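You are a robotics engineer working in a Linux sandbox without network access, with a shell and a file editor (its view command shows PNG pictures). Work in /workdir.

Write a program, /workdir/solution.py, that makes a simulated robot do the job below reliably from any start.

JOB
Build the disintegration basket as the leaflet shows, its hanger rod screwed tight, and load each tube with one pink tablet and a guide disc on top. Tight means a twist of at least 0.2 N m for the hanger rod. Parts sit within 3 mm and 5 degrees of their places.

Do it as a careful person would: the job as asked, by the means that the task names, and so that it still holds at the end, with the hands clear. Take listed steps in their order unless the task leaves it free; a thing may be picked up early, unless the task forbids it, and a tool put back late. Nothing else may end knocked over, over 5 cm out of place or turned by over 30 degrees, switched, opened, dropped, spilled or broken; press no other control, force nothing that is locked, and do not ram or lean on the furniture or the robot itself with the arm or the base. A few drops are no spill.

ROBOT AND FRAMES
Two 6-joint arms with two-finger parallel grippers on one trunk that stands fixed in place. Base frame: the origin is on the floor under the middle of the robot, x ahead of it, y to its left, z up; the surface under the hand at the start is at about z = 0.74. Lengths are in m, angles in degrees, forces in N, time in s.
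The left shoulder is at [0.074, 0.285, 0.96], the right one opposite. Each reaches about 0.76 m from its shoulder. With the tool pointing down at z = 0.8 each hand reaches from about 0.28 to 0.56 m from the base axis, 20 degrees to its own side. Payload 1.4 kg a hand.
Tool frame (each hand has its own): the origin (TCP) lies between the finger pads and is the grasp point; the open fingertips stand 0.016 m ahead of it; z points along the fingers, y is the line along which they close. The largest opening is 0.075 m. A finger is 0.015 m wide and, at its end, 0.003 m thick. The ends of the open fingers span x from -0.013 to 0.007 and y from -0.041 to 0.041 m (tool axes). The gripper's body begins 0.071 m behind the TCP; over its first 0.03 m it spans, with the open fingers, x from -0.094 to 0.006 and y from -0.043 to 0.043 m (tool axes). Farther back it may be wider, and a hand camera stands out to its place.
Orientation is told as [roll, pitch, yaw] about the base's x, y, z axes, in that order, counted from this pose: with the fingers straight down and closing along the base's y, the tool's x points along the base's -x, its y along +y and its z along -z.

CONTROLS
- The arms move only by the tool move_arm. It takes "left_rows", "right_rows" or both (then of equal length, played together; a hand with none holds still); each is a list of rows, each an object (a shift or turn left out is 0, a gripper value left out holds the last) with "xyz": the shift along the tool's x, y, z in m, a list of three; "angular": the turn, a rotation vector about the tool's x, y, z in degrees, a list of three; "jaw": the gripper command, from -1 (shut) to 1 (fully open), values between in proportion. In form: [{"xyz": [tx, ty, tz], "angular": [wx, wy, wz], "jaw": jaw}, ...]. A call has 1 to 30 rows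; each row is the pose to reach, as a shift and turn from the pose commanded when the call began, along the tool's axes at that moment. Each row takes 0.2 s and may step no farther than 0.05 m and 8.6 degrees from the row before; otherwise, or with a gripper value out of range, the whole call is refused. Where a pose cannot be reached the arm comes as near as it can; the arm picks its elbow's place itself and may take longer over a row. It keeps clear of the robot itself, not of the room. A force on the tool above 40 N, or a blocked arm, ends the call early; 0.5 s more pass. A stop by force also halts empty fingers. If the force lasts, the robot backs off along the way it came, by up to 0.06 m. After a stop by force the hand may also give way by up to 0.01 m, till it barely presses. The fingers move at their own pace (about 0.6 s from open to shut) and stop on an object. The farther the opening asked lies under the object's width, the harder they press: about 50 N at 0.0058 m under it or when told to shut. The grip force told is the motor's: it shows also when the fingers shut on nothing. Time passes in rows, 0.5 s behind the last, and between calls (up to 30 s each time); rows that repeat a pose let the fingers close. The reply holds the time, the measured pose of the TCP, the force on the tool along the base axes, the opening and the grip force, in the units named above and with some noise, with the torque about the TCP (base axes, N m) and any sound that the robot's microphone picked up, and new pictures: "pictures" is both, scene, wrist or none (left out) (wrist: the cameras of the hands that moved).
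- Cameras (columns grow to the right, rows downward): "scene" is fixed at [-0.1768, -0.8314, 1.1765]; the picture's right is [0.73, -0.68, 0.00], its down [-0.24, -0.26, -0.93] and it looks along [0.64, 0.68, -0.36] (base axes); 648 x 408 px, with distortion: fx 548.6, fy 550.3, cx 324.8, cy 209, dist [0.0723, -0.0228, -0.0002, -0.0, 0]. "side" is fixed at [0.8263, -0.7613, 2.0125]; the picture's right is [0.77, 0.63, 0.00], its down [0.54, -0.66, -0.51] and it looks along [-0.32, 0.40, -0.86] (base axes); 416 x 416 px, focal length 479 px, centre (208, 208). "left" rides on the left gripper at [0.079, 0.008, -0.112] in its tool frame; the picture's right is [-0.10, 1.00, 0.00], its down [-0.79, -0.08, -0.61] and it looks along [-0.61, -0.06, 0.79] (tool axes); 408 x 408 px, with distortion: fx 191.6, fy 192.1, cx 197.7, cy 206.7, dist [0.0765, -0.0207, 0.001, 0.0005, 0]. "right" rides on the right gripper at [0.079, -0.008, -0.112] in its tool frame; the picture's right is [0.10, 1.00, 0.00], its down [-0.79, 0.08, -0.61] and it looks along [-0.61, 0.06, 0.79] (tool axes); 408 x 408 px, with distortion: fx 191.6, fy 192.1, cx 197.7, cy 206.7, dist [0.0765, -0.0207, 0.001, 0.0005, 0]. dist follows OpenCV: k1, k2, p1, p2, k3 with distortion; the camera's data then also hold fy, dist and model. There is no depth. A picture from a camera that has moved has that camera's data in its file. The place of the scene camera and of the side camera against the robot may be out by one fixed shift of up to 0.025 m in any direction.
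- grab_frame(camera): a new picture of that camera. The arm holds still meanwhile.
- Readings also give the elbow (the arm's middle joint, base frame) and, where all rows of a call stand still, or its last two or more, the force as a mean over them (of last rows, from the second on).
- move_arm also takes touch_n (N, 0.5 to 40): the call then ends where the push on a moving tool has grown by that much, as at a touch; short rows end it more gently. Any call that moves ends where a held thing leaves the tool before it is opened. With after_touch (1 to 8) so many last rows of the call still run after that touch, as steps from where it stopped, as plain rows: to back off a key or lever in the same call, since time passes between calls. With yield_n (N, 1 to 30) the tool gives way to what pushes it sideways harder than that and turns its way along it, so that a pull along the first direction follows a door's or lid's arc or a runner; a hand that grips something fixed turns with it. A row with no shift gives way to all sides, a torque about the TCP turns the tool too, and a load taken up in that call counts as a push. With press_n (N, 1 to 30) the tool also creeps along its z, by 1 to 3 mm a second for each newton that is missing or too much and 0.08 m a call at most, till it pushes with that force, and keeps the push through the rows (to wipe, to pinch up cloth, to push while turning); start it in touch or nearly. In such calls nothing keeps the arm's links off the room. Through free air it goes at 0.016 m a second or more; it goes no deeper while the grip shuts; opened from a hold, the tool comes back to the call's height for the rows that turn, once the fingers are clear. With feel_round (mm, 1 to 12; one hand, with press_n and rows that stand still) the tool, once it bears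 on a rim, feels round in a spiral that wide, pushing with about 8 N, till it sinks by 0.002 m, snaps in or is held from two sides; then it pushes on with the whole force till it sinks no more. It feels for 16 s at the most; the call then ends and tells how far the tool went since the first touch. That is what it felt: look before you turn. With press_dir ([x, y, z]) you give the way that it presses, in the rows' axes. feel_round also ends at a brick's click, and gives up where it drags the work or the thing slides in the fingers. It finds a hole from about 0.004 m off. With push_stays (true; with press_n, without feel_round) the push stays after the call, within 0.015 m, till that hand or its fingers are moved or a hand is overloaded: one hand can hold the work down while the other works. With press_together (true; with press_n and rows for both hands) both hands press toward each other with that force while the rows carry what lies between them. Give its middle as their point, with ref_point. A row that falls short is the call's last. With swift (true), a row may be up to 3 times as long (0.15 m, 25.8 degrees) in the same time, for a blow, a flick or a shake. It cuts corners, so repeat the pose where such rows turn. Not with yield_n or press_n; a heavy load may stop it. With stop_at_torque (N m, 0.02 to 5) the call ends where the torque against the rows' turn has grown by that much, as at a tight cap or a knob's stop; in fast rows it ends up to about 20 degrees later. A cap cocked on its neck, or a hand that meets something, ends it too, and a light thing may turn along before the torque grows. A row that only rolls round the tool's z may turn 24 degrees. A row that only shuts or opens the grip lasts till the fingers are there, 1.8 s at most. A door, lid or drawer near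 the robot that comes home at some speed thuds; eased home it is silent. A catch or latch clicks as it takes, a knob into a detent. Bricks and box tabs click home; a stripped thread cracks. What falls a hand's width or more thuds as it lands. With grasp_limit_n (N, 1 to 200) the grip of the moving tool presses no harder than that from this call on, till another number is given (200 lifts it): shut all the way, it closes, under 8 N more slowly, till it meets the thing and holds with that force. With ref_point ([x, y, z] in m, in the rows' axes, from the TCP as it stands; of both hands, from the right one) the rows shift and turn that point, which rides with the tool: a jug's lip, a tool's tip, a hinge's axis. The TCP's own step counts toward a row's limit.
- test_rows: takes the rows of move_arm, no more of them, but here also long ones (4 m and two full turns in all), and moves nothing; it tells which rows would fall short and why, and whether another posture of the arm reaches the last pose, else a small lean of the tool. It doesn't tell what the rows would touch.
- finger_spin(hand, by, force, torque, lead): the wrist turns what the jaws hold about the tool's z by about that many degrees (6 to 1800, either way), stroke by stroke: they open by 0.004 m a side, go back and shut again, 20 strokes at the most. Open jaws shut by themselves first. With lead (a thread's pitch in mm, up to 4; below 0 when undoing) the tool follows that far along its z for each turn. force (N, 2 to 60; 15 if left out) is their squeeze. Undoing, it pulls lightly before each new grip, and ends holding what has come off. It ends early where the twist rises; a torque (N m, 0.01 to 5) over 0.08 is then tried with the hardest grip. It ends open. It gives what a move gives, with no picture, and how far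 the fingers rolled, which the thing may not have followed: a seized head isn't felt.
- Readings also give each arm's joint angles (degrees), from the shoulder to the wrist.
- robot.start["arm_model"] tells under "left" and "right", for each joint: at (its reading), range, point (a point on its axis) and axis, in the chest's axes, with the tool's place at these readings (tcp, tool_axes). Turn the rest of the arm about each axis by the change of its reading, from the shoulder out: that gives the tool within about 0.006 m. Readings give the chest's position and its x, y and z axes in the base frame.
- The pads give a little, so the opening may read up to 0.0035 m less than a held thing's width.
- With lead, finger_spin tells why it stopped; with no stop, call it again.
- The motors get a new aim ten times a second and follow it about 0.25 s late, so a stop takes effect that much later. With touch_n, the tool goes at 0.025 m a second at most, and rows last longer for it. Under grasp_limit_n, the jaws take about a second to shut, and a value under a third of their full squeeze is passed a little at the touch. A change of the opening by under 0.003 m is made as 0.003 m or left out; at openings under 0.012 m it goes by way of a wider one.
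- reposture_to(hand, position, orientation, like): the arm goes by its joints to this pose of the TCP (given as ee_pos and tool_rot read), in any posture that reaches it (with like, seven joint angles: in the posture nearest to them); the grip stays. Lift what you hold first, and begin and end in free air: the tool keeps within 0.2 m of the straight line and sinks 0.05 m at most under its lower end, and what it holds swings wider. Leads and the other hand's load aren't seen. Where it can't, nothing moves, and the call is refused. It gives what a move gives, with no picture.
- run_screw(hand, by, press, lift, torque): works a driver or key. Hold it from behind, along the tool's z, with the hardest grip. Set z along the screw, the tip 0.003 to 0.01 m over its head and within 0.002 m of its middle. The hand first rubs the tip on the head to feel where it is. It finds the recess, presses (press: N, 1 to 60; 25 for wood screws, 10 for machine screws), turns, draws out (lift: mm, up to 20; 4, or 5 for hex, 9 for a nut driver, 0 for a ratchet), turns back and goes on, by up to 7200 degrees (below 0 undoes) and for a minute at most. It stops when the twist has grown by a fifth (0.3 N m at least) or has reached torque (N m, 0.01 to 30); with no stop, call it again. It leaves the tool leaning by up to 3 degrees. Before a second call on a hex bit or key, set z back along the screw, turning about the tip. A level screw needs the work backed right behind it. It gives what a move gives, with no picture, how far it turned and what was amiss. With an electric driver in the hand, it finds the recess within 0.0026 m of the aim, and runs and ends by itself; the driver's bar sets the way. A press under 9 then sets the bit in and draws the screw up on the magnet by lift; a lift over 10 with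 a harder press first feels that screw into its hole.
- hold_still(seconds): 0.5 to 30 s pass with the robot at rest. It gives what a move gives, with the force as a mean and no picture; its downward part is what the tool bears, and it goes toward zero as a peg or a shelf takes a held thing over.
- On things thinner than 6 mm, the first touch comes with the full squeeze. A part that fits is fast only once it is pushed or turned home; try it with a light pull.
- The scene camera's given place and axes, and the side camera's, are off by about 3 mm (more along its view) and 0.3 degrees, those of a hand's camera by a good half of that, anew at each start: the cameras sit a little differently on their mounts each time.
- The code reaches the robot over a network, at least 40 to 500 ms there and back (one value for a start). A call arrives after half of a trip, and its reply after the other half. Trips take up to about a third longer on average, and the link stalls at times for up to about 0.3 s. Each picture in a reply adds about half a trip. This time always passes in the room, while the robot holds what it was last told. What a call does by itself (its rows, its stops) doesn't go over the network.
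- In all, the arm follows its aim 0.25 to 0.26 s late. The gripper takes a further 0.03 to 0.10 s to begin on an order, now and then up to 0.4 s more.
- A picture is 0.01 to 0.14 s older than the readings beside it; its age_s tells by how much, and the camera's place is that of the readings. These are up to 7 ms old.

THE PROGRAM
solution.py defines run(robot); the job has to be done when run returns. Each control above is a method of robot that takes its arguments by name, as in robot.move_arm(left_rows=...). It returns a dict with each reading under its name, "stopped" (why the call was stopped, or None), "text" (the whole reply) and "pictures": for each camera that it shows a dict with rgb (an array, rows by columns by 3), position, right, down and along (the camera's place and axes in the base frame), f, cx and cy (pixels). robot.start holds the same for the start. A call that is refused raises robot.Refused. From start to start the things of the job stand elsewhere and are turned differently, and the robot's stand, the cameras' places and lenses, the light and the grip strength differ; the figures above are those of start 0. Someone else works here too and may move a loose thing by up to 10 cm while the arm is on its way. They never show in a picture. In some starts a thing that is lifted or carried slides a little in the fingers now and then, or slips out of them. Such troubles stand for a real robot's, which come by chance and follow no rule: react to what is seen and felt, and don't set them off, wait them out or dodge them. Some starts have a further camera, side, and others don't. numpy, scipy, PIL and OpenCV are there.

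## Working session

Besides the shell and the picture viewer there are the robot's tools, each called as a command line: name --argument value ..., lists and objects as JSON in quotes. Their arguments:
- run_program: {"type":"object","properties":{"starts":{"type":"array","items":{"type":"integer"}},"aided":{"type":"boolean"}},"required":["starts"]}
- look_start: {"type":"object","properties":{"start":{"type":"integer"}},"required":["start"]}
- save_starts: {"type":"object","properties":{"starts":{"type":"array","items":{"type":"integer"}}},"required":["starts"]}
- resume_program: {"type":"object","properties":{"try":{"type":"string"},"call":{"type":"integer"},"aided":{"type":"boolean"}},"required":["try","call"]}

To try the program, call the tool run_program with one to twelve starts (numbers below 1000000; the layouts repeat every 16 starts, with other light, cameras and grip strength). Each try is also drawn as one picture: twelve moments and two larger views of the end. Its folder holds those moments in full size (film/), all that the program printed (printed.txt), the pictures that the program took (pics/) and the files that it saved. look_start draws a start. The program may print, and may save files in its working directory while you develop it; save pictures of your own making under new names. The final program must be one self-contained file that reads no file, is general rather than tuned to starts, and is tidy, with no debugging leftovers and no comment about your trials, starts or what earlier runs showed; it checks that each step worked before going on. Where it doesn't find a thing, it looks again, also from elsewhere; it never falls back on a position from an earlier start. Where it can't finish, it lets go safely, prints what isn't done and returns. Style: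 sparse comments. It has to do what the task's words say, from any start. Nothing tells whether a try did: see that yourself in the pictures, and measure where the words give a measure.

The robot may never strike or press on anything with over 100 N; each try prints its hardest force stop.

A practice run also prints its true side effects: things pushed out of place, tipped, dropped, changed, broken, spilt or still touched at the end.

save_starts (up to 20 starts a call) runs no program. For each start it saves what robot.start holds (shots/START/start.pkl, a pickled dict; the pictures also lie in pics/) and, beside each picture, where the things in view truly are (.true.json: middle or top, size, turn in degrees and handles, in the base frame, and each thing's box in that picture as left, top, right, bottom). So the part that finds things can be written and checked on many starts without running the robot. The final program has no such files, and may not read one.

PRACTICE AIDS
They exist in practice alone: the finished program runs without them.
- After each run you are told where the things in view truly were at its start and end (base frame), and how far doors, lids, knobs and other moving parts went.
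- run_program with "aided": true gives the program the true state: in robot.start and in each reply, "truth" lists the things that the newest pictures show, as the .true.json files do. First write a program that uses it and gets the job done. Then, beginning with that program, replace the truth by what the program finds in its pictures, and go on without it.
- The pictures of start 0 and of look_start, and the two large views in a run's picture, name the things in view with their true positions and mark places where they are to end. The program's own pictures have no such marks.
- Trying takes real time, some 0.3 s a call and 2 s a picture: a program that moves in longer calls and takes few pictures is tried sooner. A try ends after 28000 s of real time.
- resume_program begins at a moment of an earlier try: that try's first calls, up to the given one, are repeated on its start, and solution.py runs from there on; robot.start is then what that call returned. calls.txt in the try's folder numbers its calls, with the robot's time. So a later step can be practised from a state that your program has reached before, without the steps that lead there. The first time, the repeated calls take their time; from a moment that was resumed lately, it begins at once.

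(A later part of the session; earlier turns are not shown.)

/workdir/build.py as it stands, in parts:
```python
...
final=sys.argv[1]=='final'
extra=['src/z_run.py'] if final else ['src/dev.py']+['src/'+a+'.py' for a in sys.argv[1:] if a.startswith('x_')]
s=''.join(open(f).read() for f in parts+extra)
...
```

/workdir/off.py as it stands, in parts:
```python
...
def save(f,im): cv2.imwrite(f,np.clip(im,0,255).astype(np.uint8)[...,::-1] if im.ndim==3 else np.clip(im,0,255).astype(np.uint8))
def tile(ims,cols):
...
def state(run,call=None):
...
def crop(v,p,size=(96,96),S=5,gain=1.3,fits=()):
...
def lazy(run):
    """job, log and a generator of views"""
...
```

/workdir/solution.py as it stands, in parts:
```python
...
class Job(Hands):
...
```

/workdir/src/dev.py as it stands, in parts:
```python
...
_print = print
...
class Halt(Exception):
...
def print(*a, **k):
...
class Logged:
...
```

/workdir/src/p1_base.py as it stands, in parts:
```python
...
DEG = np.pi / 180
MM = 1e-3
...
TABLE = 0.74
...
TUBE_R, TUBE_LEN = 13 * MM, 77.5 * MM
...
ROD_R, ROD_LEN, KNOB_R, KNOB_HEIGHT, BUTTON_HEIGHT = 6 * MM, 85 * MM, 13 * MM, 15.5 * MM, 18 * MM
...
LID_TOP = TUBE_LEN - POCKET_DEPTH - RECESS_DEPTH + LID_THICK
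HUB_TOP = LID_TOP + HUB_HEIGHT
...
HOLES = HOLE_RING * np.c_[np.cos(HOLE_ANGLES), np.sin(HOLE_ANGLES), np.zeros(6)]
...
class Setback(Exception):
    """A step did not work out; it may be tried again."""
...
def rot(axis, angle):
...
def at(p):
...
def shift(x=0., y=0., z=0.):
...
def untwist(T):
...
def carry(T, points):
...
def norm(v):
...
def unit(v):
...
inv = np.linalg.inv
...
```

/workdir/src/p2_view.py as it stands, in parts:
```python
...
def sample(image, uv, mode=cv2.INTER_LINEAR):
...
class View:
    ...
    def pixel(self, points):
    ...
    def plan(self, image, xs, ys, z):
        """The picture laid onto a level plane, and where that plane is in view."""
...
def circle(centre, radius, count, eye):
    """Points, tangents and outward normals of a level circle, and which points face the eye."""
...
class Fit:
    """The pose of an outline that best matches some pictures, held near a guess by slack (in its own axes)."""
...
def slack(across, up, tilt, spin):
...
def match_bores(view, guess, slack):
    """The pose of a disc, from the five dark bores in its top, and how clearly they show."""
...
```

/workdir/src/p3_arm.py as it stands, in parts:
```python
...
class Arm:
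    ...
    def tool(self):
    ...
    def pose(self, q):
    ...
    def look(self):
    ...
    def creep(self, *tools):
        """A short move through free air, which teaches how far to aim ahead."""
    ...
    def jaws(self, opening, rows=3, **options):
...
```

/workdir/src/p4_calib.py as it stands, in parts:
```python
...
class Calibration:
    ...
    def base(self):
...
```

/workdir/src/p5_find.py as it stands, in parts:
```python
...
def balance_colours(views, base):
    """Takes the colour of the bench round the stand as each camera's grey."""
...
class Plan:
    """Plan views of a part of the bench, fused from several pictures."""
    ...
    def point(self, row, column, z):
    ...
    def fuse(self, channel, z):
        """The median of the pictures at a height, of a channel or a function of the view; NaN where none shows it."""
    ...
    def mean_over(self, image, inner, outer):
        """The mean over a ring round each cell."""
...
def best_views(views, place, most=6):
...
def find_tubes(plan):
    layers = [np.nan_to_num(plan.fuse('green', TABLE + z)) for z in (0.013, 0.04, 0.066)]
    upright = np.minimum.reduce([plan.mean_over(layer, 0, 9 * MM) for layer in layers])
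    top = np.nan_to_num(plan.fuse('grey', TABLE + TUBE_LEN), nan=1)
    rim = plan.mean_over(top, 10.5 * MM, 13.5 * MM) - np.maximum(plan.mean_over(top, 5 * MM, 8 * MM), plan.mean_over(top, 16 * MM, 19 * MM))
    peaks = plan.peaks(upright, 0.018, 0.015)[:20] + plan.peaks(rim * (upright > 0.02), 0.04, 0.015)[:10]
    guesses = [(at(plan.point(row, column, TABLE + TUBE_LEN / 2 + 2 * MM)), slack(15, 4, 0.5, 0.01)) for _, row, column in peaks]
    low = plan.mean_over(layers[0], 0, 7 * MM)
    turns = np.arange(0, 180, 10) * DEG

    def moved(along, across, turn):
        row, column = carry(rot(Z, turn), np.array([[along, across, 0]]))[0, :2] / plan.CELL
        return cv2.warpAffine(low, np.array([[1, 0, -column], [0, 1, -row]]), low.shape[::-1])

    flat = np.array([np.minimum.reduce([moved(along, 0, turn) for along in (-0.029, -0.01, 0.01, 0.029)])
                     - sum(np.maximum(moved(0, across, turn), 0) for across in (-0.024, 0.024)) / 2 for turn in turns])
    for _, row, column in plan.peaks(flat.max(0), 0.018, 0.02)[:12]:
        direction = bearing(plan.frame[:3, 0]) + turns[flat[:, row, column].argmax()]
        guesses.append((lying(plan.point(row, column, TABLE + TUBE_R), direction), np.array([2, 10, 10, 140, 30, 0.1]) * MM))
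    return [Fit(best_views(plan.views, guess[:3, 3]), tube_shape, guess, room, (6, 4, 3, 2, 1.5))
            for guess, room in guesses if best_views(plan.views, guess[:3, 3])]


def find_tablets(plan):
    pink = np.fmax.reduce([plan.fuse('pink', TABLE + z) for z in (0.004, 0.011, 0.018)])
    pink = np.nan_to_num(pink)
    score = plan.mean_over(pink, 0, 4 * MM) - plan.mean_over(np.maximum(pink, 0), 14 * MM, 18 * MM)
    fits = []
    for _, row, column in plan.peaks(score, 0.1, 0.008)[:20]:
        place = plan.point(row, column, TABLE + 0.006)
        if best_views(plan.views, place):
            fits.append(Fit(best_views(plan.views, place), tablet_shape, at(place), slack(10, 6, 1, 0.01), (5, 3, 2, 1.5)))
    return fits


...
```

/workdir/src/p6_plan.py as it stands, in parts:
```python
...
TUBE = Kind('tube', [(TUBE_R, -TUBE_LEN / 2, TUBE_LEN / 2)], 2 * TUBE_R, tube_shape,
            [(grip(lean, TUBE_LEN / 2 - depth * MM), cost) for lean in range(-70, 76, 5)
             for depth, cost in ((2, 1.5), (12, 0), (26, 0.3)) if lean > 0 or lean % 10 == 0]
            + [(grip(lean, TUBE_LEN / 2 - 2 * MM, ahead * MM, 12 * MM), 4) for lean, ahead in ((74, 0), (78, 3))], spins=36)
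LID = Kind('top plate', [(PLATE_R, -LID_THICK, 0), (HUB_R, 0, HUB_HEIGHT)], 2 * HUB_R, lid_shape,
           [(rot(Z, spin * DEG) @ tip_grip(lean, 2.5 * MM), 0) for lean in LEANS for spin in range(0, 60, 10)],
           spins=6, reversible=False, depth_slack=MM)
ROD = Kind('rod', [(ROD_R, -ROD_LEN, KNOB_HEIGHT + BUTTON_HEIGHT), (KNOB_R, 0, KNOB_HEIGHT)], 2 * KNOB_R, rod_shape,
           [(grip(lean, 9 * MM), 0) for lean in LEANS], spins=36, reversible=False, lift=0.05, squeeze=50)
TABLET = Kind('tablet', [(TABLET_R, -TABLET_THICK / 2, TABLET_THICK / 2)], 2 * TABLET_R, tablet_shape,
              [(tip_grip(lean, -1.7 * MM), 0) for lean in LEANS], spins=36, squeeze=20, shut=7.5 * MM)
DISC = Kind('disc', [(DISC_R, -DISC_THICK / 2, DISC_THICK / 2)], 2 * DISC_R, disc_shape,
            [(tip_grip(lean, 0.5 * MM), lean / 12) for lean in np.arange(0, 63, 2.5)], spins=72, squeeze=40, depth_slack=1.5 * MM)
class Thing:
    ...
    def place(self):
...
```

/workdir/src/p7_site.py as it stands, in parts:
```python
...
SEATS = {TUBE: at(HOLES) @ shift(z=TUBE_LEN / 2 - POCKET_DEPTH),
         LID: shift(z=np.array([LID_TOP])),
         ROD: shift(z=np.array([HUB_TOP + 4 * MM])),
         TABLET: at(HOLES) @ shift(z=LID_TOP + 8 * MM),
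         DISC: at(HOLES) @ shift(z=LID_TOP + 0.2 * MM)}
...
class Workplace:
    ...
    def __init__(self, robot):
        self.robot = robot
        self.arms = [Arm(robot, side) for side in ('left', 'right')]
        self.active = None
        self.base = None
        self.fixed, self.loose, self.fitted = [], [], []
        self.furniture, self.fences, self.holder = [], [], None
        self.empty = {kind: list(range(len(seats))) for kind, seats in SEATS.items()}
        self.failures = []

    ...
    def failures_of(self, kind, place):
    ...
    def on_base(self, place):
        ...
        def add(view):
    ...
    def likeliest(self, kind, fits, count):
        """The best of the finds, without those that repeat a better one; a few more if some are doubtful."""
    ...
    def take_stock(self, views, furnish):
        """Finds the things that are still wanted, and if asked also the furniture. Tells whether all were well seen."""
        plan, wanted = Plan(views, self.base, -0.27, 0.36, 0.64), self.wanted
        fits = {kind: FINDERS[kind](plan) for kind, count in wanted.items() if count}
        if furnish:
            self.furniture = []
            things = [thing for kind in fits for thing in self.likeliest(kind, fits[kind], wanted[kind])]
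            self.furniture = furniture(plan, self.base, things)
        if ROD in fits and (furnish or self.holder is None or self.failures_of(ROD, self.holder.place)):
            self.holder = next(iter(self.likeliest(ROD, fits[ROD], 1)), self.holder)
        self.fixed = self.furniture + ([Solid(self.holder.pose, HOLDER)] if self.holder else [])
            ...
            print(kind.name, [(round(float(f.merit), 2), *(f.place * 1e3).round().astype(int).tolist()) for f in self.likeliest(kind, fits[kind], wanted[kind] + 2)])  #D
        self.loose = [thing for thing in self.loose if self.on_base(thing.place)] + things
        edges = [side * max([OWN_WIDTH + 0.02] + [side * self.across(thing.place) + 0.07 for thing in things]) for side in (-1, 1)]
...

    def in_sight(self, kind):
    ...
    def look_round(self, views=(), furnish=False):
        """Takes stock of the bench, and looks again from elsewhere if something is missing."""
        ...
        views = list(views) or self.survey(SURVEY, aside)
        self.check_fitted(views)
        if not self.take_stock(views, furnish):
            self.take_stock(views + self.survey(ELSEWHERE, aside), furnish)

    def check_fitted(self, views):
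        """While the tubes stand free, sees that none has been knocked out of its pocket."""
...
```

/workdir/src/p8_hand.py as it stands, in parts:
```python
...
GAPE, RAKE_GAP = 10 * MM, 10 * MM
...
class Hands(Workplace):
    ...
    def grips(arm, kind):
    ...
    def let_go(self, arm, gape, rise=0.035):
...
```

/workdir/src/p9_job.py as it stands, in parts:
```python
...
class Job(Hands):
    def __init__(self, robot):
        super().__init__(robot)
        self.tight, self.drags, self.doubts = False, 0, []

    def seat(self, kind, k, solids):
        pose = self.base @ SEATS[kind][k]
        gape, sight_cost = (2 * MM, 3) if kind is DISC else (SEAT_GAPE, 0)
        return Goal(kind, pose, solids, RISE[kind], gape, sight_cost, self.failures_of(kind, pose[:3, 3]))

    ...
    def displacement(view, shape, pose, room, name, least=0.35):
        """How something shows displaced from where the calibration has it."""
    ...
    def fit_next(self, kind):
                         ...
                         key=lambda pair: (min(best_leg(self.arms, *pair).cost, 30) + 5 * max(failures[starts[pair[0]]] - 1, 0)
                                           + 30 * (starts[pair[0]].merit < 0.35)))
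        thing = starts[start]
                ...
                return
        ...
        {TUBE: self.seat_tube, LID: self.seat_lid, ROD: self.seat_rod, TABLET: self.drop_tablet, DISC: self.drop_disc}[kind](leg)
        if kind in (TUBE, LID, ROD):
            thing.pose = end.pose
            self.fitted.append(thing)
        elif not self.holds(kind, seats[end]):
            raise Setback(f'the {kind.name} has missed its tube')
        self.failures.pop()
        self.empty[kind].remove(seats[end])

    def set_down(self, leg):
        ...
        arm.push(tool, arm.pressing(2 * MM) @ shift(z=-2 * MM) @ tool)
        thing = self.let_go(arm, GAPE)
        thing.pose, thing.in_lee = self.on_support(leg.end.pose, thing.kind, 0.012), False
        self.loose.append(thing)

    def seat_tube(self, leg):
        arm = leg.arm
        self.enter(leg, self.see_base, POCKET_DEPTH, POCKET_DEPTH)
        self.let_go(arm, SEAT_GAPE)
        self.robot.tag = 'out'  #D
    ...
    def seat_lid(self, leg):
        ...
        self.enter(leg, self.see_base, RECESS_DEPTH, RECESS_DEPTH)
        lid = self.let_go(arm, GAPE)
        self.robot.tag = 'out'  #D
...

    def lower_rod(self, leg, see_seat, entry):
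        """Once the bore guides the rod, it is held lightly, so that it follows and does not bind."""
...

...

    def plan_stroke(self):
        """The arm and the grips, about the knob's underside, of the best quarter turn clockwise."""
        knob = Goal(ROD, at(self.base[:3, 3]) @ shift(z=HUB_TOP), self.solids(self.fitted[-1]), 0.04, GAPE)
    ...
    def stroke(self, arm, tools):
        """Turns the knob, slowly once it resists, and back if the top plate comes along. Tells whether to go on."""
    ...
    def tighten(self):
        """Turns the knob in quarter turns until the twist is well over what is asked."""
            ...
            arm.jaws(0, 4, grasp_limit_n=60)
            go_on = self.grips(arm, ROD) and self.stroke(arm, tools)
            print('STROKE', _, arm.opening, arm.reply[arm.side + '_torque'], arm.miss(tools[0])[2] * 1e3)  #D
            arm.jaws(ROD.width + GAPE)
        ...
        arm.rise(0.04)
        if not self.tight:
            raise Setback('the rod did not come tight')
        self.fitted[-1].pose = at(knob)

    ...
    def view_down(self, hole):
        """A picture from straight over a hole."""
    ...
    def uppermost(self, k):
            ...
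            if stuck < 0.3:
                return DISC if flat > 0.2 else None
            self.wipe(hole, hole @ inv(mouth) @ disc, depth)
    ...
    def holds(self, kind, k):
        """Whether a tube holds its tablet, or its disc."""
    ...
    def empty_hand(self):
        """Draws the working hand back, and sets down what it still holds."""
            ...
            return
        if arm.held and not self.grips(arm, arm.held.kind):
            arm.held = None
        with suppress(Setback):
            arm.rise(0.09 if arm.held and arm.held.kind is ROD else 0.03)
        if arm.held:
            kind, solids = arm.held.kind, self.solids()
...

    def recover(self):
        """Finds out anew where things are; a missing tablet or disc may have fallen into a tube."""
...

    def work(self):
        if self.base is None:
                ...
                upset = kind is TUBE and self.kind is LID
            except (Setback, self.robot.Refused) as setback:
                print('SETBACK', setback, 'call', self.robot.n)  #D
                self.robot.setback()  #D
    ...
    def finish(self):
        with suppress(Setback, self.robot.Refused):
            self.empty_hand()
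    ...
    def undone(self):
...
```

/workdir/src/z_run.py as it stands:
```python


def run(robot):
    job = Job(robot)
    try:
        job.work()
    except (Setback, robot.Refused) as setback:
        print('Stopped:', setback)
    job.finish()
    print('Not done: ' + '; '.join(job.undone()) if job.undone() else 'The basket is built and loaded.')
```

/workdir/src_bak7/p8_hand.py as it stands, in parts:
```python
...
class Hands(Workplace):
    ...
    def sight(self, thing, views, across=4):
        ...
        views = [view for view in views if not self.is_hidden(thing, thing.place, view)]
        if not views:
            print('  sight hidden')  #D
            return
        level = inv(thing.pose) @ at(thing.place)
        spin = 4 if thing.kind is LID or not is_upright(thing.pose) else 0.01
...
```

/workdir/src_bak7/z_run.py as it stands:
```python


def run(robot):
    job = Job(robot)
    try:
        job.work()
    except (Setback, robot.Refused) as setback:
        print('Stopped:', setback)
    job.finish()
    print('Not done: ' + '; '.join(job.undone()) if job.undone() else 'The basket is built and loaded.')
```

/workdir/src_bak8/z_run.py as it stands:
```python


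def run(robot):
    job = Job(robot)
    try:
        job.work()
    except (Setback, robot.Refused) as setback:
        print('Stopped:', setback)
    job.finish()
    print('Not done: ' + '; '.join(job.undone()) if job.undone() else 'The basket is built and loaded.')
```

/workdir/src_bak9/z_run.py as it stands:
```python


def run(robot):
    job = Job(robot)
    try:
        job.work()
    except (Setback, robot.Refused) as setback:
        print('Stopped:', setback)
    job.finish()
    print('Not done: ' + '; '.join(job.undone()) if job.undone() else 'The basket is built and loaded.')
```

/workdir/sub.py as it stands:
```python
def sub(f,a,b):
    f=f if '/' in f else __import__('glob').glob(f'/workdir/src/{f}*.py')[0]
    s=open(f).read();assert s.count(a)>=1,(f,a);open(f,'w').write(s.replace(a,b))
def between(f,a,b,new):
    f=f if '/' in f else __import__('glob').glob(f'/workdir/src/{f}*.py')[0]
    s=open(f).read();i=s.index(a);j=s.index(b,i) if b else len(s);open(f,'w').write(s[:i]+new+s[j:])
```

View /workdir/v/a.png

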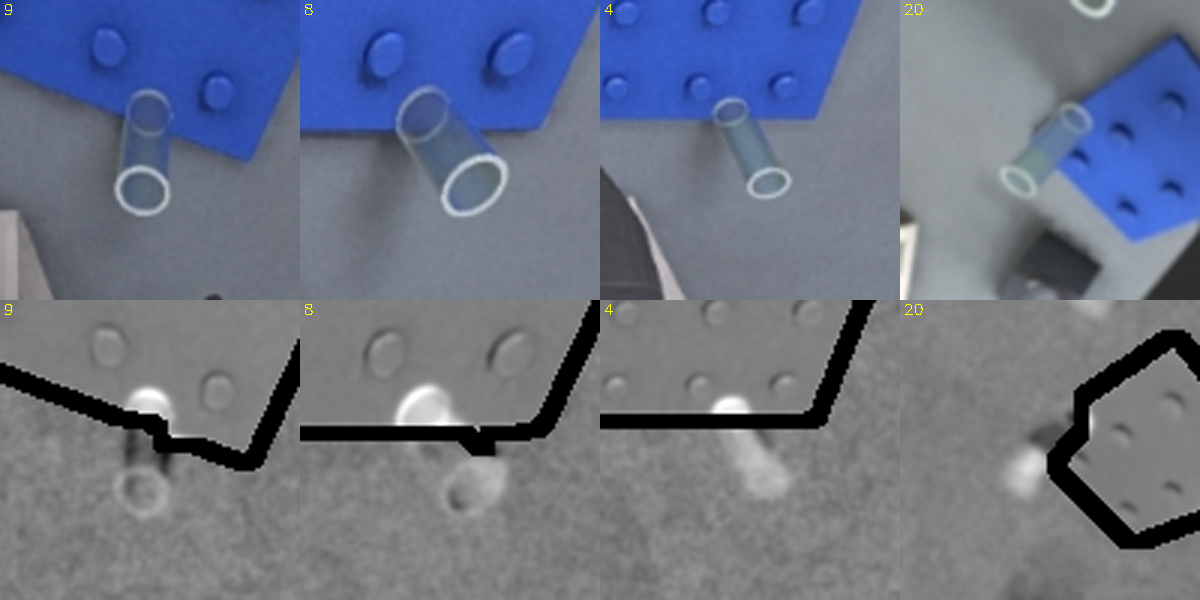

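```bash
cd /workdir; cat > t91.py <<'EOF'
import sys,gc
exec(open('off.py').read())
# tube finder on first surveys: merits of true tubes | ghosts
for run in sys.argv[1:]:
    job,gen,d=lazy(run);V=list(gen(0,37));n=min(int(f.split('/st')[-1][:-4]) for f in glob.glob(f'/workdir/runs/{run}*/st*.pkl'));j=state(run,n)
    V=V[:26];T=[np.array(t['centre']) for t in d['log'][0][2]['truth'] if 'tube' in t['name']]
    for r in d['log'][1:30]: T+=[np.array(t['centre']) for t in r[2].get('truth',[]) if 'tube' in t['name'] and all(norm(t['centre']-p)>.005 for p in T)]
    del d;gc.collect()
    balance_colours(V,j.base);j.failures=[]
    things=j.likeliest(TUBE,find_tubes(Plan(V,j.base,-0.27,0.36,0.64)),10)
    good=[max([round(float(t.merit),2) for t in things if norm(t.place-p)<.016] or [0]) for p in T]
    print(run,sorted(good),'|',[round(float(t.merit),2) for t in things if all(norm(t.place-p)>=.016 for p in T)],flush=True)
    del V;gc.collect()
EOF
R="040_start46 040_start63 040_start64 040_start67 039_start44 039_start45 036_start43 036_start58 036_start85 035_start55 034_start41 034_start39"
python3 t91.py $R > v/o1.txt &
sleep 2; cat > e.py <<'EOF'
from sub import *
between('p5',"    upright = np.minimum.reduce","    guesses = [(at(plan.point(row, column, TABLE + TUBE_LEN / 2",'''    tints = [plan.mean_over(layer, 0, 9 * MM) for layer in layers]
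    rims = []
    for z in (0, 0.008):
        top = np.nan_to_num(plan.fuse('grey', TABLE + TUBE_LEN + z), nan=1)
        rims.append(plan.mean_over(top, 10.5 * MM, 13.5 * MM) - np.maximum(plan.mean_over(top, 5 * MM, 8 * MM), plan.mean_over(top, 16 * MM, 19 * MM)))
    peaks = plan.peaks(np.min(tints, 0), 0.016, 0.015)[:20] + plan.peaks(np.max(rims, 0) * (np.median(tints, 0) > 0.012), 0.04, 0.015)[:12]
''')
sub('p9',"DISC if flat > 0.2 else None","DISC if flat > 0.15 else None")
EOF
python3 e.py; python3 t91.py $R > v/o2.txt; wait; paste -d'\n' v/o1.txt v/o2.txt
```

```text
040_start46 [0, 0.46, 0.58, 0.58, 0.59, 0.62] | [0.15]
040_start46 [0.46, 0.58, 0.58, 0.59, 0.62, 0.66] | []
040_start63 [0.57, 0.62, 0.62, 0.64, 0.64, 0.67] | [0.24]
040_start63 [0.57, 0.62, 0.62, 0.64, 0.64, 0.67] | [0.24]
040_start64 [0.51, 0.62, 0.65, 0.68, 0.69, 0.7] | []
040_start64 [0.51, 0.62, 0.65, 0.67, 0.68, 0.69] | []
040_start67 [0, 0, 0, 0, 0, 0.56] | [0.63, 0.62, 0.61, 0.49, 0.48]
040_start67 [0, 0, 0, 0, 0, 0.56] | [0.63, 0.62, 0.61, 0.49, 0.48]
039_start44 [0.51, 0.54, 0.54, 0.57, 0.61, 0.66] | []
039_start44 [0.51, 0.54, 0.54, 0.57, 0.61, 0.66] | []
039_start45 [0.26, 0.47, 0.54, 0.56, 0.69, 0.7] | [0.3, 0.25]
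039_start45 [0.26, 0.47, 0.54, 0.56, 0.69, 0.7] | [0.3, 0.25]
036_start43 [0.42, 0.45, 0.47, 0.5, 0.53, 0.64] | []
036_start43 [0.42, 0.45, 0.47, 0.5, 0.53, 0.64] | []
036_start58 [0, 0.44, 0.47, 0.48, 0.56, 0.57] | [0.17]
036_start58 [0.44, 0.47, 0.48, 0.53, 0.56, 0.57] | [0.17]
036_start85 [0.5, 0.56, 0.58, 0.6, 0.62, 0.66] | []
036_start85 [0.5, 0.56, 0.58, 0.6, 0.62, 0.66] | []
035_start55 [0.43, 0.46, 0.55, 0.57, 0.58, 0.69] | []
035_start55 [0.43, 0.46, 0.55, 0.57, 0.58, 0.7] | []
034_start41 [0.38, 0.4, 0.44, 0.57, 0.58, 0.63] | []
034_start41 [0.38, 0.4, 0.44, 0.57, 0.58, 0.63] | []
034_start39 [0.34, 0.44, 0.44, 0.46, 0.49, 0.57] | [0.18]
034_start39 [0.34, 0.44, 0.44, 0.46, 0.49, 0.57] | [0.18]
```

```bash
cd /workdir; cat > e.py <<'EOF'
from sub import *
sub('p5',"def find_tablets(plan):\n    pink = np.fmax.reduce([plan.fuse('pink', TABLE + z)","def find_tablets(plan, floor=TABLE):\n    pink = np.fmax.reduce([plan.fuse('pink', floor + z)")
sub('p5',"place = plan.point(row, column, TABLE + 0.006)","place = plan.point(row, column, floor + 0.006)")
sub('p7',"self.loose = [thing for thing in self.loose if self.on_base(thing.place)] + things","self.loose = things + self.unseated")
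sub('p7',"self.fixed, self.loose, self.fitted = [], [], []","self.fixed, self.loose, self.fitted, self.unseated = [], [], [], []")
sub('p7',"""        self.check_fitted(views)
""","""        if not views:
            raise Setback('the bench cannot be seen')
        self.check_basket(views)
""")
between('p7',"    def check_fitted",None,'''    def is_seated(self, lid):
        off = untwist(inv(self.base @ SEATS[LID][0]) @ lid)
        return abs(off[:3]).max() < 3 * MM and norm(off[3:5]) < 2 * DEG and abs(off[5]) < 5 * DEG

    def mark_fitted(self, kind, k):
        self.empty[kind].remove(k)
        if kind in (TUBE, LID, ROD):
            self.fitted.append(Thing(kind, self.base @ SEATS[kind][k]))

    def check_basket(self, views):
        """A part that slipped from the hand may have fallen onto its seat, and a tube may have been knocked out."""
        def fit(shape, seat, room, reaches=(3, 2, 1.5)):
            return Fit(best_views(views, seat[:3, 3]) or views, shape, seat, room, reaches)

        def was_tried(kind, k):
            return k in self.empty[kind] and self.failures_of(kind, (self.base @ SEATS[kind][k])[:3, 3]) > 0

        self.unseated = []
        if was_tried(LID, 0):
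            seat = self.base @ SEATS[LID][0] @ shift(z=2 * MM)
            lid = max((fit(lid_shape, seat @ rot(Z, turn * DEG), slack(5, 3, 3, 6), (6, 4, 3, 2, 1.5)) for turn in (0, -20, 20)),
                      key=lambda lid: lid.quality)
            print('  lid', round(lid.quality, 2), untwist(inv(seat) @ lid.pose) / ([MM] * 3 + [DEG] * 3))  #D
            if lid.quality > 0.5 and self.is_seated(lid.pose):
                self.mark_fitted(LID, 0)
            elif lid.quality > 0.5:
                self.unseated = [Thing(LID, lid.pose)]
        if was_tried(ROD, 0) and not self.empty[LID]:
            print('  rod', fit(rod_shape, self.base @ SEATS[ROD][0], slack(1, 3, 0.3, 0.01)).quality)  #D
            if fit(rod_shape, self.base @ SEATS[ROD][0], slack(1, 3, 0.3, 0.01)).quality > 0.4:
                self.mark_fitted(ROD, 0)
        if self.empty[LID] and not self.unseated:
            for k, seat in enumerate(self.base @ SEATS[TUBE]):
                quality = fit(rim_shape, seat, slack(1, 1, 0.01, 0.01)).quality
                print('  rim', k, round(quality, 2), k in self.empty[TUBE])  #D
                if was_tried(TUBE, k) and quality > 0.45:
                    self.mark_fitted(TUBE, k)
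                elif k not in self.empty[TUBE] and quality < 0.3:
                    self.fitted = [tube for tube in self.fitted if norm(tube.place - seat[:3, 3]) > TUBE_R]
                    self.empty[TUBE].append(k)
''')
sub('p9',"""        if kind in (TUBE, LID, ROD):
            thing.pose = end.pose
            self.fitted.append(thing)
        elif not self.holds(kind, seats[end]):
            raise Setback(f'the {kind.name} has missed its tube')
        self.failures.pop()
        self.empty[kind].remove(seats[end])
""","""        if kind in (TABLET, DISC) and not self.holds(kind, seats[end]):
            raise Setback(f'the {kind.name} has missed its tube')
        self.failures.pop()
        self.mark_fitted(kind, seats[end])
""")
between('p9',"        lid = self.let_go(arm, GAPE)","    def lower_rod",'''        self.let_go(arm, GAPE)
        self.robot.tag = 'out'  #D
        fit = Fit([arm.look()], lid_shape, leg.end.pose, slack(3, 3, 2, 3))
        print('  seated', round(fit.quality, 2), untwist(inv(leg.end.pose) @ fit.pose) / ([MM] * 3 + [DEG] * 3))  #D
        if fit.quality < 0.35 or not self.is_seated(fit.pose):
            raise Setback('the top plate is not seated')

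''')
between('p9',"    def recover(self):","    def work(self)",'''    def find_strays(self, kind):
        """The tablets or discs that have come to lie on the top plate."""
        top = self.base @ shift(z=LID_TOP)
        views = [self.view_down(top @ at(hole)) for hole in HOLES[::2]]
        if kind is TABLET:
            fits = find_tablets(Plan(views, self.base, -0.07, 0.07, 0.07), top[2, 3])
            finds = [(at([*fit.place[:2], top[2, 3] + kind.top]), fit.quality) for fit in fits if abs(fit.place[2] - top[2, 3]) < 0.012]
        else:
            guesses = top @ rot(Z, np.arange(24) * 15 * DEG) @ shift(0.034, 0, kind.top)
            finds = [match_bores(view, guess, np.diag(slack(6, 1, 8, 0.01)))
                     for view in views for guess in guesses if norm((guess[:3, 3] - view.eye)[:2]) < 0.036]
            finds = [find for find in finds if norm(carry(top, HOLES)[:, :2] - find[0][:2, 3]).min() > 3.5 * MM]
        print('  strays', [((pose[:3, 3] * 1e3).round(), round(np.arccos(pose[2, 2]) / DEG), round(merit, 2)) for pose, merit in sorted(finds, key=lambda find: -find[1])[:4]])  #D
        finds = [Thing(kind, pose) for pose, merit in sorted(finds, key=lambda find: -find[1]) if merit > 0.35 and self.on_base(pose[:3, 3])]
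        return finds[:1]

    def recover(self):
        """Finds out anew where things are; a missing tablet or disc may have fallen onto the top plate or into a tube."""
        self.empty_hand()
        self.look_round()
        kind = self.kind
        if kind in (TABLET, DISC):
            if self.in_sight(kind) < len(self.empty[kind]):
                self.loose += self.find_strays(kind)
            for k in list(self.empty[kind]):
                if self.in_sight(kind) < len(self.empty[kind]) and self.holds(kind, k):
                    self.mark_fitted(kind, k)

''')
sub('p9',"""                                           + 30 * (starts[pair[0]].merit < 0.35)))""","""                                           + 30 * (starts[pair[0]].merit < 0.35) - 30 * self.on_base(starts[pair[0]].place)))""")
sub('p9',"except (Setback, self.robot.Refused) as setback:\n                print('SETBACK'","except self.mishaps as setback:\n                if not isinstance(setback, Setback): _tb.print_exc(file=_sys.stdout)  #D\n                print('SETBACK'")
sub('p9',"with suppress(Setback, self.robot.Refused):","with suppress(*self.mishaps):")
sub('p9',"        self.tight, self.drags, self.doubts = False, 0, []\n","        self.tight, self.drags, self.doubts = False, 0, []\n\n    @property\n    def mishaps(self):\n        return Setback, self.robot.Refused, ValueError, cv2.error\n")
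sub('src/z_run.py',"except (Setback, robot.Refused) as setback","except job.mishaps as setback")
EOF
python3 e.py; python3 - <<'EOF'
exec(open('/workdir/off.py').read())
print(issubclass(np.linalg.LinAlgError,ValueError))
for run,lo,hi in (('040_start46',217,232),('040_start63',877,893),('039_start45',259,275)):
    job,gen,d=lazy(run);V=list(gen(lo,hi));del d
    def fit(shape, seat, room, reaches=(3, 2, 1.5)): return Fit(best_views(V, seat[:3, 3]), shape, seat, room, reaches)
    print(run,len(V),[round(fit(rim_shape,s,slack(1,1,.01,.01)).quality,2) for s in job.base@SEATS[TUBE]],'rod',fit(rod_shape, job.base @ SEATS[ROD][0], slack(1, 3, 0.3, 0.01)).quality,
      'lid',[round(fit(lid_shape,job.base@SEATS[LID][0]@shift(z=.002)@rot(Z,t*DEG),slack(5,3,3,6),(6,4,3,2,1.5)).quality,2) for t in(0,-20,20)])
EOF
```

```text
True
040_start46 14 [np.float64(0.98), np.float64(0.18), np.float64(0.96), np.float64(0.99), np.float64(1.0), np.float64(1.0)] rod 0.38310893512851896 lid [np.float64(0.52), np.float64(0.18), np.float64(0.15)]
040_start63 14 [np.float64(0.44), np.float64(0.61), np.float64(0.43), np.float64(0.6), np.float64(0.45), np.float64(0.39)] rod 0.4719562243502052 lid [np.float64(0.81), np.float64(0.81), np.float64(0.81)]
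039_start45 14 [np.float64(0.16), np.float64(1.0), np.float64(0.98), np.float64(1.0), np.float64(1.0), np.float64(1.0)] rod 0.46091015169194866 lid [np.float64(0.56), np.float64(0.22), np.float64(0.25)]
```

```bash
cd /workdir; python3 - <<'EOF'
exec(open('/workdir/off.py').read())
ims=[]
for run,lo,hi in (('040_start63',877,893),('039_start45',793,821),('040_start46',217,232)):
    job,gen,d=lazy(run);V=[v for v in gen(lo,hi) if v.tool[2,3]>.95];del d
    c=job.base@shift(z=HUB_TOP);B=best_views(V,c[:3,3])
    print(run,len(V),[round(float(np.median(sample(v.grey,v.pixel(carry(c,circle((0,0,KNOB_HEIGHT),9*MM,12,v.eye)[0]))))),2) for v in B])
    ims+=[crop(v,c[:3,3],(100,100),3,1.) for v in B[:4]]
save('v/a.png',tile(ims[:8],4))
EOF
```

```text
040_start63 14 [0.88, 1.03, 0.87, 0.85, 0.86]
039_start45 14 [0.93, 1.0, 0.76, 0.95, 1.07, 1.16]
040_start46 14 [0.93, 1.05, 1.23, 0.93, 0.89, 1.0]
```

View /workdir/v/a.png

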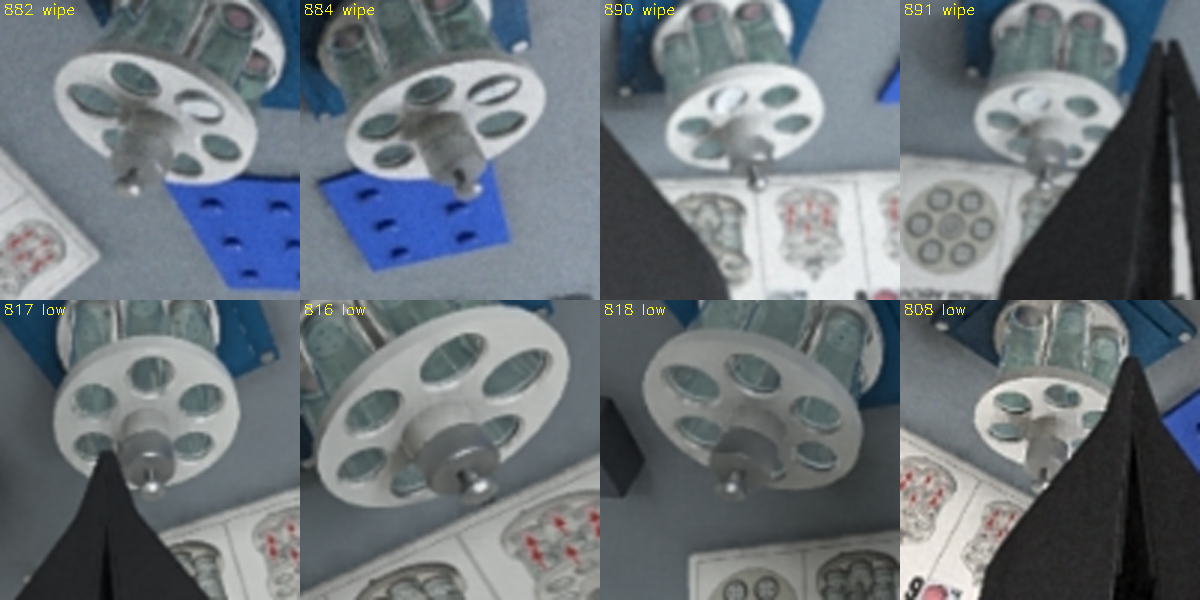

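```bash
cd /workdir; cat > e.py <<'EOF'
from sub import *
between('p7',"        if was_tried(ROD, 0)","        if self.empty[LID] and not self.unseated","")
sub('p7',"lid.quality > 0.5","lid.quality > 0.65")
sub('p7',"quality > 0.45:","quality > 0.6:")
between('p9',"        self.robot.tag = 'out'  #D\n        self.displacement(leg.arm.look(), rod_shape","\n    def plan_stroke","")
sub('p9',"""            go_on = self.grips(arm, ROD) and self.stroke(arm, tools)
""","""            felt = arm.opening > 2 * ROD_R + 3 * MM
            go_on = self.grips(arm, ROD) and self.stroke(arm, tools)
""")
sub('p9',"""        if not self.tight:
            raise Setback('the rod did not come tight')
""","""        if not felt:
            self.fitted.pop()
            self.empty[ROD].append(0)
        if not self.tight:
            raise Setback('the rod did not come tight')
""")
sub('p9',"""        if arm.held and not self.grips(arm, arm.held.kind):
            arm.held = None
""","""        if arm.held and not self.grips(arm, arm.held.kind):
            if arm.held.kind is ROD and self.on_base(arm.tool[:3, 3]):
                self.mark_fitted(ROD, 0)  # it may have dropped into the bore; tighten() will feel that
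            arm.held = None
""")
sub('p7',"""    def mark_fitted(self, kind, k):
        self.empty[kind].remove(k)
""","""    def mark_fitted(self, kind, k):
        self.empty[kind].remove(k)
        self.failures = [failure for failure in self.failures if failure[0] is not kind or not self.on_base(failure[1])] + [(None, np.zeros(3))]
""") if 0 else None
EOF
python3 e.py; cat > src/x_trouble.py <<'EOF'


def main(job):
    done = set()
    Logged.setback = lambda s: None if len(s.log) < 1700 else (_ for _ in ()).throw(Halt())
    line_up, enter = Job.line_up, Job.enter

    def lose(arm):
        print('INJECT', arm.held.kind.name, job.robot.n)
        done.add(arm.held.kind)
        arm.jaws(arm.held.kind.width + 6 * MM)
        raise Setback('injected')

    def new_line_up(self, leg, pose, see_seat, over, within=0.8 * MM):
        tool = line_up(self, leg, pose, see_seat, over, within)
        arm, kind = leg.arm, leg.arm.held.kind
        if kind not in done and self.on_base(pose[:3, 3]):
            if kind is LID or (kind is TUBE and len(self.empty[TUBE]) == 3):
                lose(arm)
            if kind in (TABLET, DISC) and len(self.empty[kind]) == 5:
                out = (pose - self.base)[:3, 3] * [1, 1, 0]
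                aside = rot(Z, 30 * DEG)[:3, :3] @ unit(out) * (0.041 if kind is TABLET else 0.035) - out
                arm.creep(at(aside) @ over @ tool)
                arm.creep(at(aside) @ shift(z=-0.003) @ over @ tool)
                lose(arm)
        return tool

    def new_enter(self, leg, *a):
        tool = enter(self, leg, *a)
        if leg.arm.held.kind is ROD and ROD not in done:
            lose(leg.arm)
        return tool

    Job.line_up, Job.enter = new_line_up, new_enter
    job.work()
    job.finish()
    _print('undone', job.undone())
EOF
python3 build.py dev x_trouble
```

```text
(no output)
```

run_program --starts '[102]' --aided true

```text
start 102: the program ran to its end; ended at 2176 s after 1047 calls; force stops 0; side effects: none; picture: runs/041_start102/film.png
truly, at the start (base frame, m): basket tube middle [0.451, 0.358, 0.753], turned 89.0 degrees; pink test tablet middle [0.427, 0.129, 0.743], turned -91.0 degrees; guide disc middle [0.504, -0.096, 0.759], turned -94.0 degrees; basket tube middle [0.625, 0.009, 0.779], turned 22.0 degrees; pink test tablet middle [0.384, 0.062, 0.743], turned -110.0 degrees; guide disc middle [0.501, -0.142, 0.759], turned -94.0 degrees; basket tube middle [0.339, 0.164, 0.779], turned 57.0 degrees; pink test tablet middle [0.377, -0.276, 0.743], turned -142.0 degrees; guide disc middle [0.498, -0.188, 0.759], turned -94.0 degrees; basket tube middle [0.355, 0.396, 0.779], turned -162.0 degrees; pink test tablet middle [0.405, -0.404, 0.743], turned 0.0 degrees; guide disc middle [0.495, -0.234, 0.759], turned -94.0 degrees; basket tube middle [0.63, 0.073, 0.779], turned 125.0 degrees; pink test tablet middle [0.56, -0.322, 0.743], turned -118.0 degrees; guide disc middle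 [0.492, -0.28, 0.759], turned -94.0 degrees; basket tube middle [0.497, 0.164, 0.779], turned -167.0 degrees
truly, at the end (base frame, m): basket tube middle [0.474, 0.056, 0.799], turned -43.0 degrees; pink test tablet middle [0.501, 0.071, 0.763], turned -41.0 degrees; guide disc middle [0.5, 0.01, 0.771], turned -26.0 degrees; basket tube middle [0.473, 0.025, 0.799], turned 42.0 degrees; guide disc middle [0.5, 0.071, 0.771], turned -141.0 degrees; basket tube middle [0.527, 0.024, 0.799], turned 67.0 degrees; pink test tablet middle [0.473, 0.056, 0.763], turned -111.0 degrees; guide disc middle [0.527, 0.024, 0.771], turned -45.0 degrees; basket tube middle [0.527, 0.056, 0.799], turned 147.0 degrees; pink test tablet middle [0.502, 0.01, 0.763], turned 20.0 degrees; guide disc middle [0.473, 0.025, 0.771], turned -78.0 degrees; basket tube middle [0.5, 0.071, 0.799], turned 114.0 degrees; pink test tablet middle [0.475, 0.027, 0.763], turned -88.0 degrees; guide disc middle [0.527, 0.056, 0.771], turned -76.0 degrees; basket tube middle [0.5, 0.009, 0.799], turned 172.0 degrees; pink test tablet middle [0.527, 0.057, 0.763], turned -166.0 degrees
undone []
```

```bash
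cd /workdir; ls; ls src; wc -l src/*.py; grep -E "INJECT|SETB|strays|  lid |  rim|DOWN|wipe" runs/041_start102/dbg.txt | cut -c1-200
```

```text
build.py
cache.py
d.sh
dev
e.py
err0.py
fing.py
fite.py
fitk.py
fitp.py
fitp2.py
fitt.py
fr.py
g.sh
maps.py
mont.py
off.py
pics
runs
s.sh
shots
solution.py
src
src_bak1
src_bak2
src_bak3
src_bak4
src_bak5
src_bak6
src_bak7
src_bak8
src_bak9
start0
sub.py
t.py
t1.py
t10.py
t11.py
t12.py
t13.py
t14.py
t15.py
t16.py
t17.py
t18.py
t19.py
t2.py
t20.py
t21.py
t22.py
t23.py
t24.py
t25.py
t26.py
t27.py
t28.py
t29.py
t3.py
t30.py
t31.py
t32.py
t33.py
t34.py
t35.py
t36.py
t37.py
t38.py
t39.py
t4.py
t40.py
t41.py
t42.py
t43.py
t44.py
t45.py
t46.py
t47.py
t48.py
t49.py
t5.py
t50.py
t50b.py
t51.py
t52.py
t53.py
t54.py
t55.py
t56.py
t57.py
t58.py
t59.py
t6.py
t60.py
t61.py
t62.py
t63.py
t64.py
t65.py
t66.py
t67.py
t68.py
t69.py
t7.py
t70.py
t71.py
t72.py
t73.py
t74.py
t75.py
t76.py
t77.py
t78.py
t79.py
t8.py
t80.py
t81.py
t82.py
t83.py
t84.py
t85.py
t86.py
t87.py
t88.py
t89.py
t9.py
t90.py
t91.py
up.py
v
dev.py
p1_base.py
p2_view.py
p3_arm.py
p4_calib.py
p5_find.py
p6_plan.py
p7_site.py
p8_hand.py
p9_job.py
x_1.py
x_2.py
x_3.py
x_4.py
x_5.py
x_cal.py
x_disc.py
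x_rod.py
x_survey.py
x_trouble.py
z_run.py
    80 src/dev.py
   192 src/p1_base.py
   308 src/p2_view.py
   223 src/p3_arm.py
    98 src/p4_calib.py
   202 src/p5_find.py
   258 src/p6_plan.py
   265 src/p7_site.py
   221 src/p8_hand.py
   426 src/p9_job.py
     8 src/x_1.py
    20 src/x_2.py
    36 src/x_3.py
    36 src/x_4.py
    21 src/x_5.py
    39 src/x_cal.py
     6 src/x_disc.py
     8 src/x_rod.py
    20 src/x_survey.py
    37 src/x_trouble.py
    10 src/z_run.py
  2514 total
  rim 0 0.21 True
  rim 1 0.15 True
  rim 2 0.12 True
  rim 3 0.16 True
  rim 4 0.09 True
  rim 5 0.1 True
INJECT tube 159
SETBACK injected call 160
  rim 0 0.97 True
  rim 1 0.16 True
  rim 2 0.19 True
  rim 3 0.98 False
  rim 4 0.98 False
  rim 5 0.97 False
  rim 0 1.0 False
  rim 1 0.98 False
  rim 2 0.99 False
  rim 3 1.0 False
  rim 4 1.0 False
  rim 5 1.0 False
INJECT top plate 309
SETBACK injected call 310
  lid 0.86 [ 0.06 -0.21 -2.79  0.17 -0.12 -0.23]
INJECT rod 363
SETBACK injected call 364
  DOWN 4 0.51 0.02 0.02 48 [  1.73   1.11 106.1 ] [('tablet', 0.763, 0)]
INJECT tablet 530
SETBACK injected call 531
  strays [(array([482.,   3., 845.]), 0, np.float64(0.82)), (array([527.,  23., 845.]), 0, np.float64(0.25))]
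  DOWN 1 0.46 0.01 0.03 46 [ 1.63  0.08 95.49] [('tablet', 0.763, 0)]
  DOWN 2 0.49 0.04 0.03 36 [ -1.49  -0.57 106.7 ] [('tablet', 0.763, 0)]
  DOWN 0 0.47 0.02 0.03 34 [ 0.55  2.38 96.93] [('tablet', 0.763, 0)]
  DOWN 3 0.48 0.02 0.01 33 [-0.41  0.06 99.1 ] [('tablet', 0.763, 0)]
  DOWN 5 0.42 0.01 0.07 49 [ -0.32   0.   113.32] []
  DOWN 2 0.04 0.44 0.01 30 [ -1.18  -0.97 106.66] [('e disc', 0.771, 0), ('tablet', 0.763, 0)]
INJECT disc 771
SETBACK injected call 772
  strays [(array([467.,  38., 846.]), 5, np.float32(0.59)), (array([467.,  37., 847.]), 3, np.float32(0.59)), (array([467.,  37., 847.]), 5, np.float32(0.59)), (array([467.,  37., 848.]), 7, np.float3
  DOWN 3 0.04 0.25 0.01 21 [ -2.75   0.15 161.84] [('e disc', 0.771, 0), ('tablet', 0.763, 0)]
SETBACK the disc was missed call 865
  DOWN 1 0.03 0.27 0.04 36 [ -0.36   0.78 164.36] [('tablet', 0.763, 0)]
  DOWN 5 -0.0 0.36 0.03 24 [ -0.5   -0.33 123.68] [('e disc', 0.771, 0)]
  DOWN 0 0.05 0.01 0.46 30 [  1.08   0.87 168.31] [('tablet', 0.763, 0), ('e disc', 0.839, 30)]
  wipe [ 3.83 -5.2  -3.51] [ 0.3  -0.95 -0.  ] [-1.2, 1.3, -0.3]
  DOWN 0 0.03 0.54 0.01 55 [ 0.56  2.36 99.78] [('tablet', 0.763, 0), ('e disc', 0.771, 0)]
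  DOWN 4 0.04 0.01 0.42 17 [ -1.99  -0.45 165.43] [('tablet', 0.763, 0), ('e disc', 0.839, 14)]
  wipe [ 4.03  5.7  -2.71] [ 0.41  0.91 -0.  ] [-3.1, -2.7, -0.8]
  DOWN 4 0.04 0.46 0.01 44 [ 0.96  0.9  96.34] [('tablet', 0.763, 0), ('e disc', 0.771, 0)]
```

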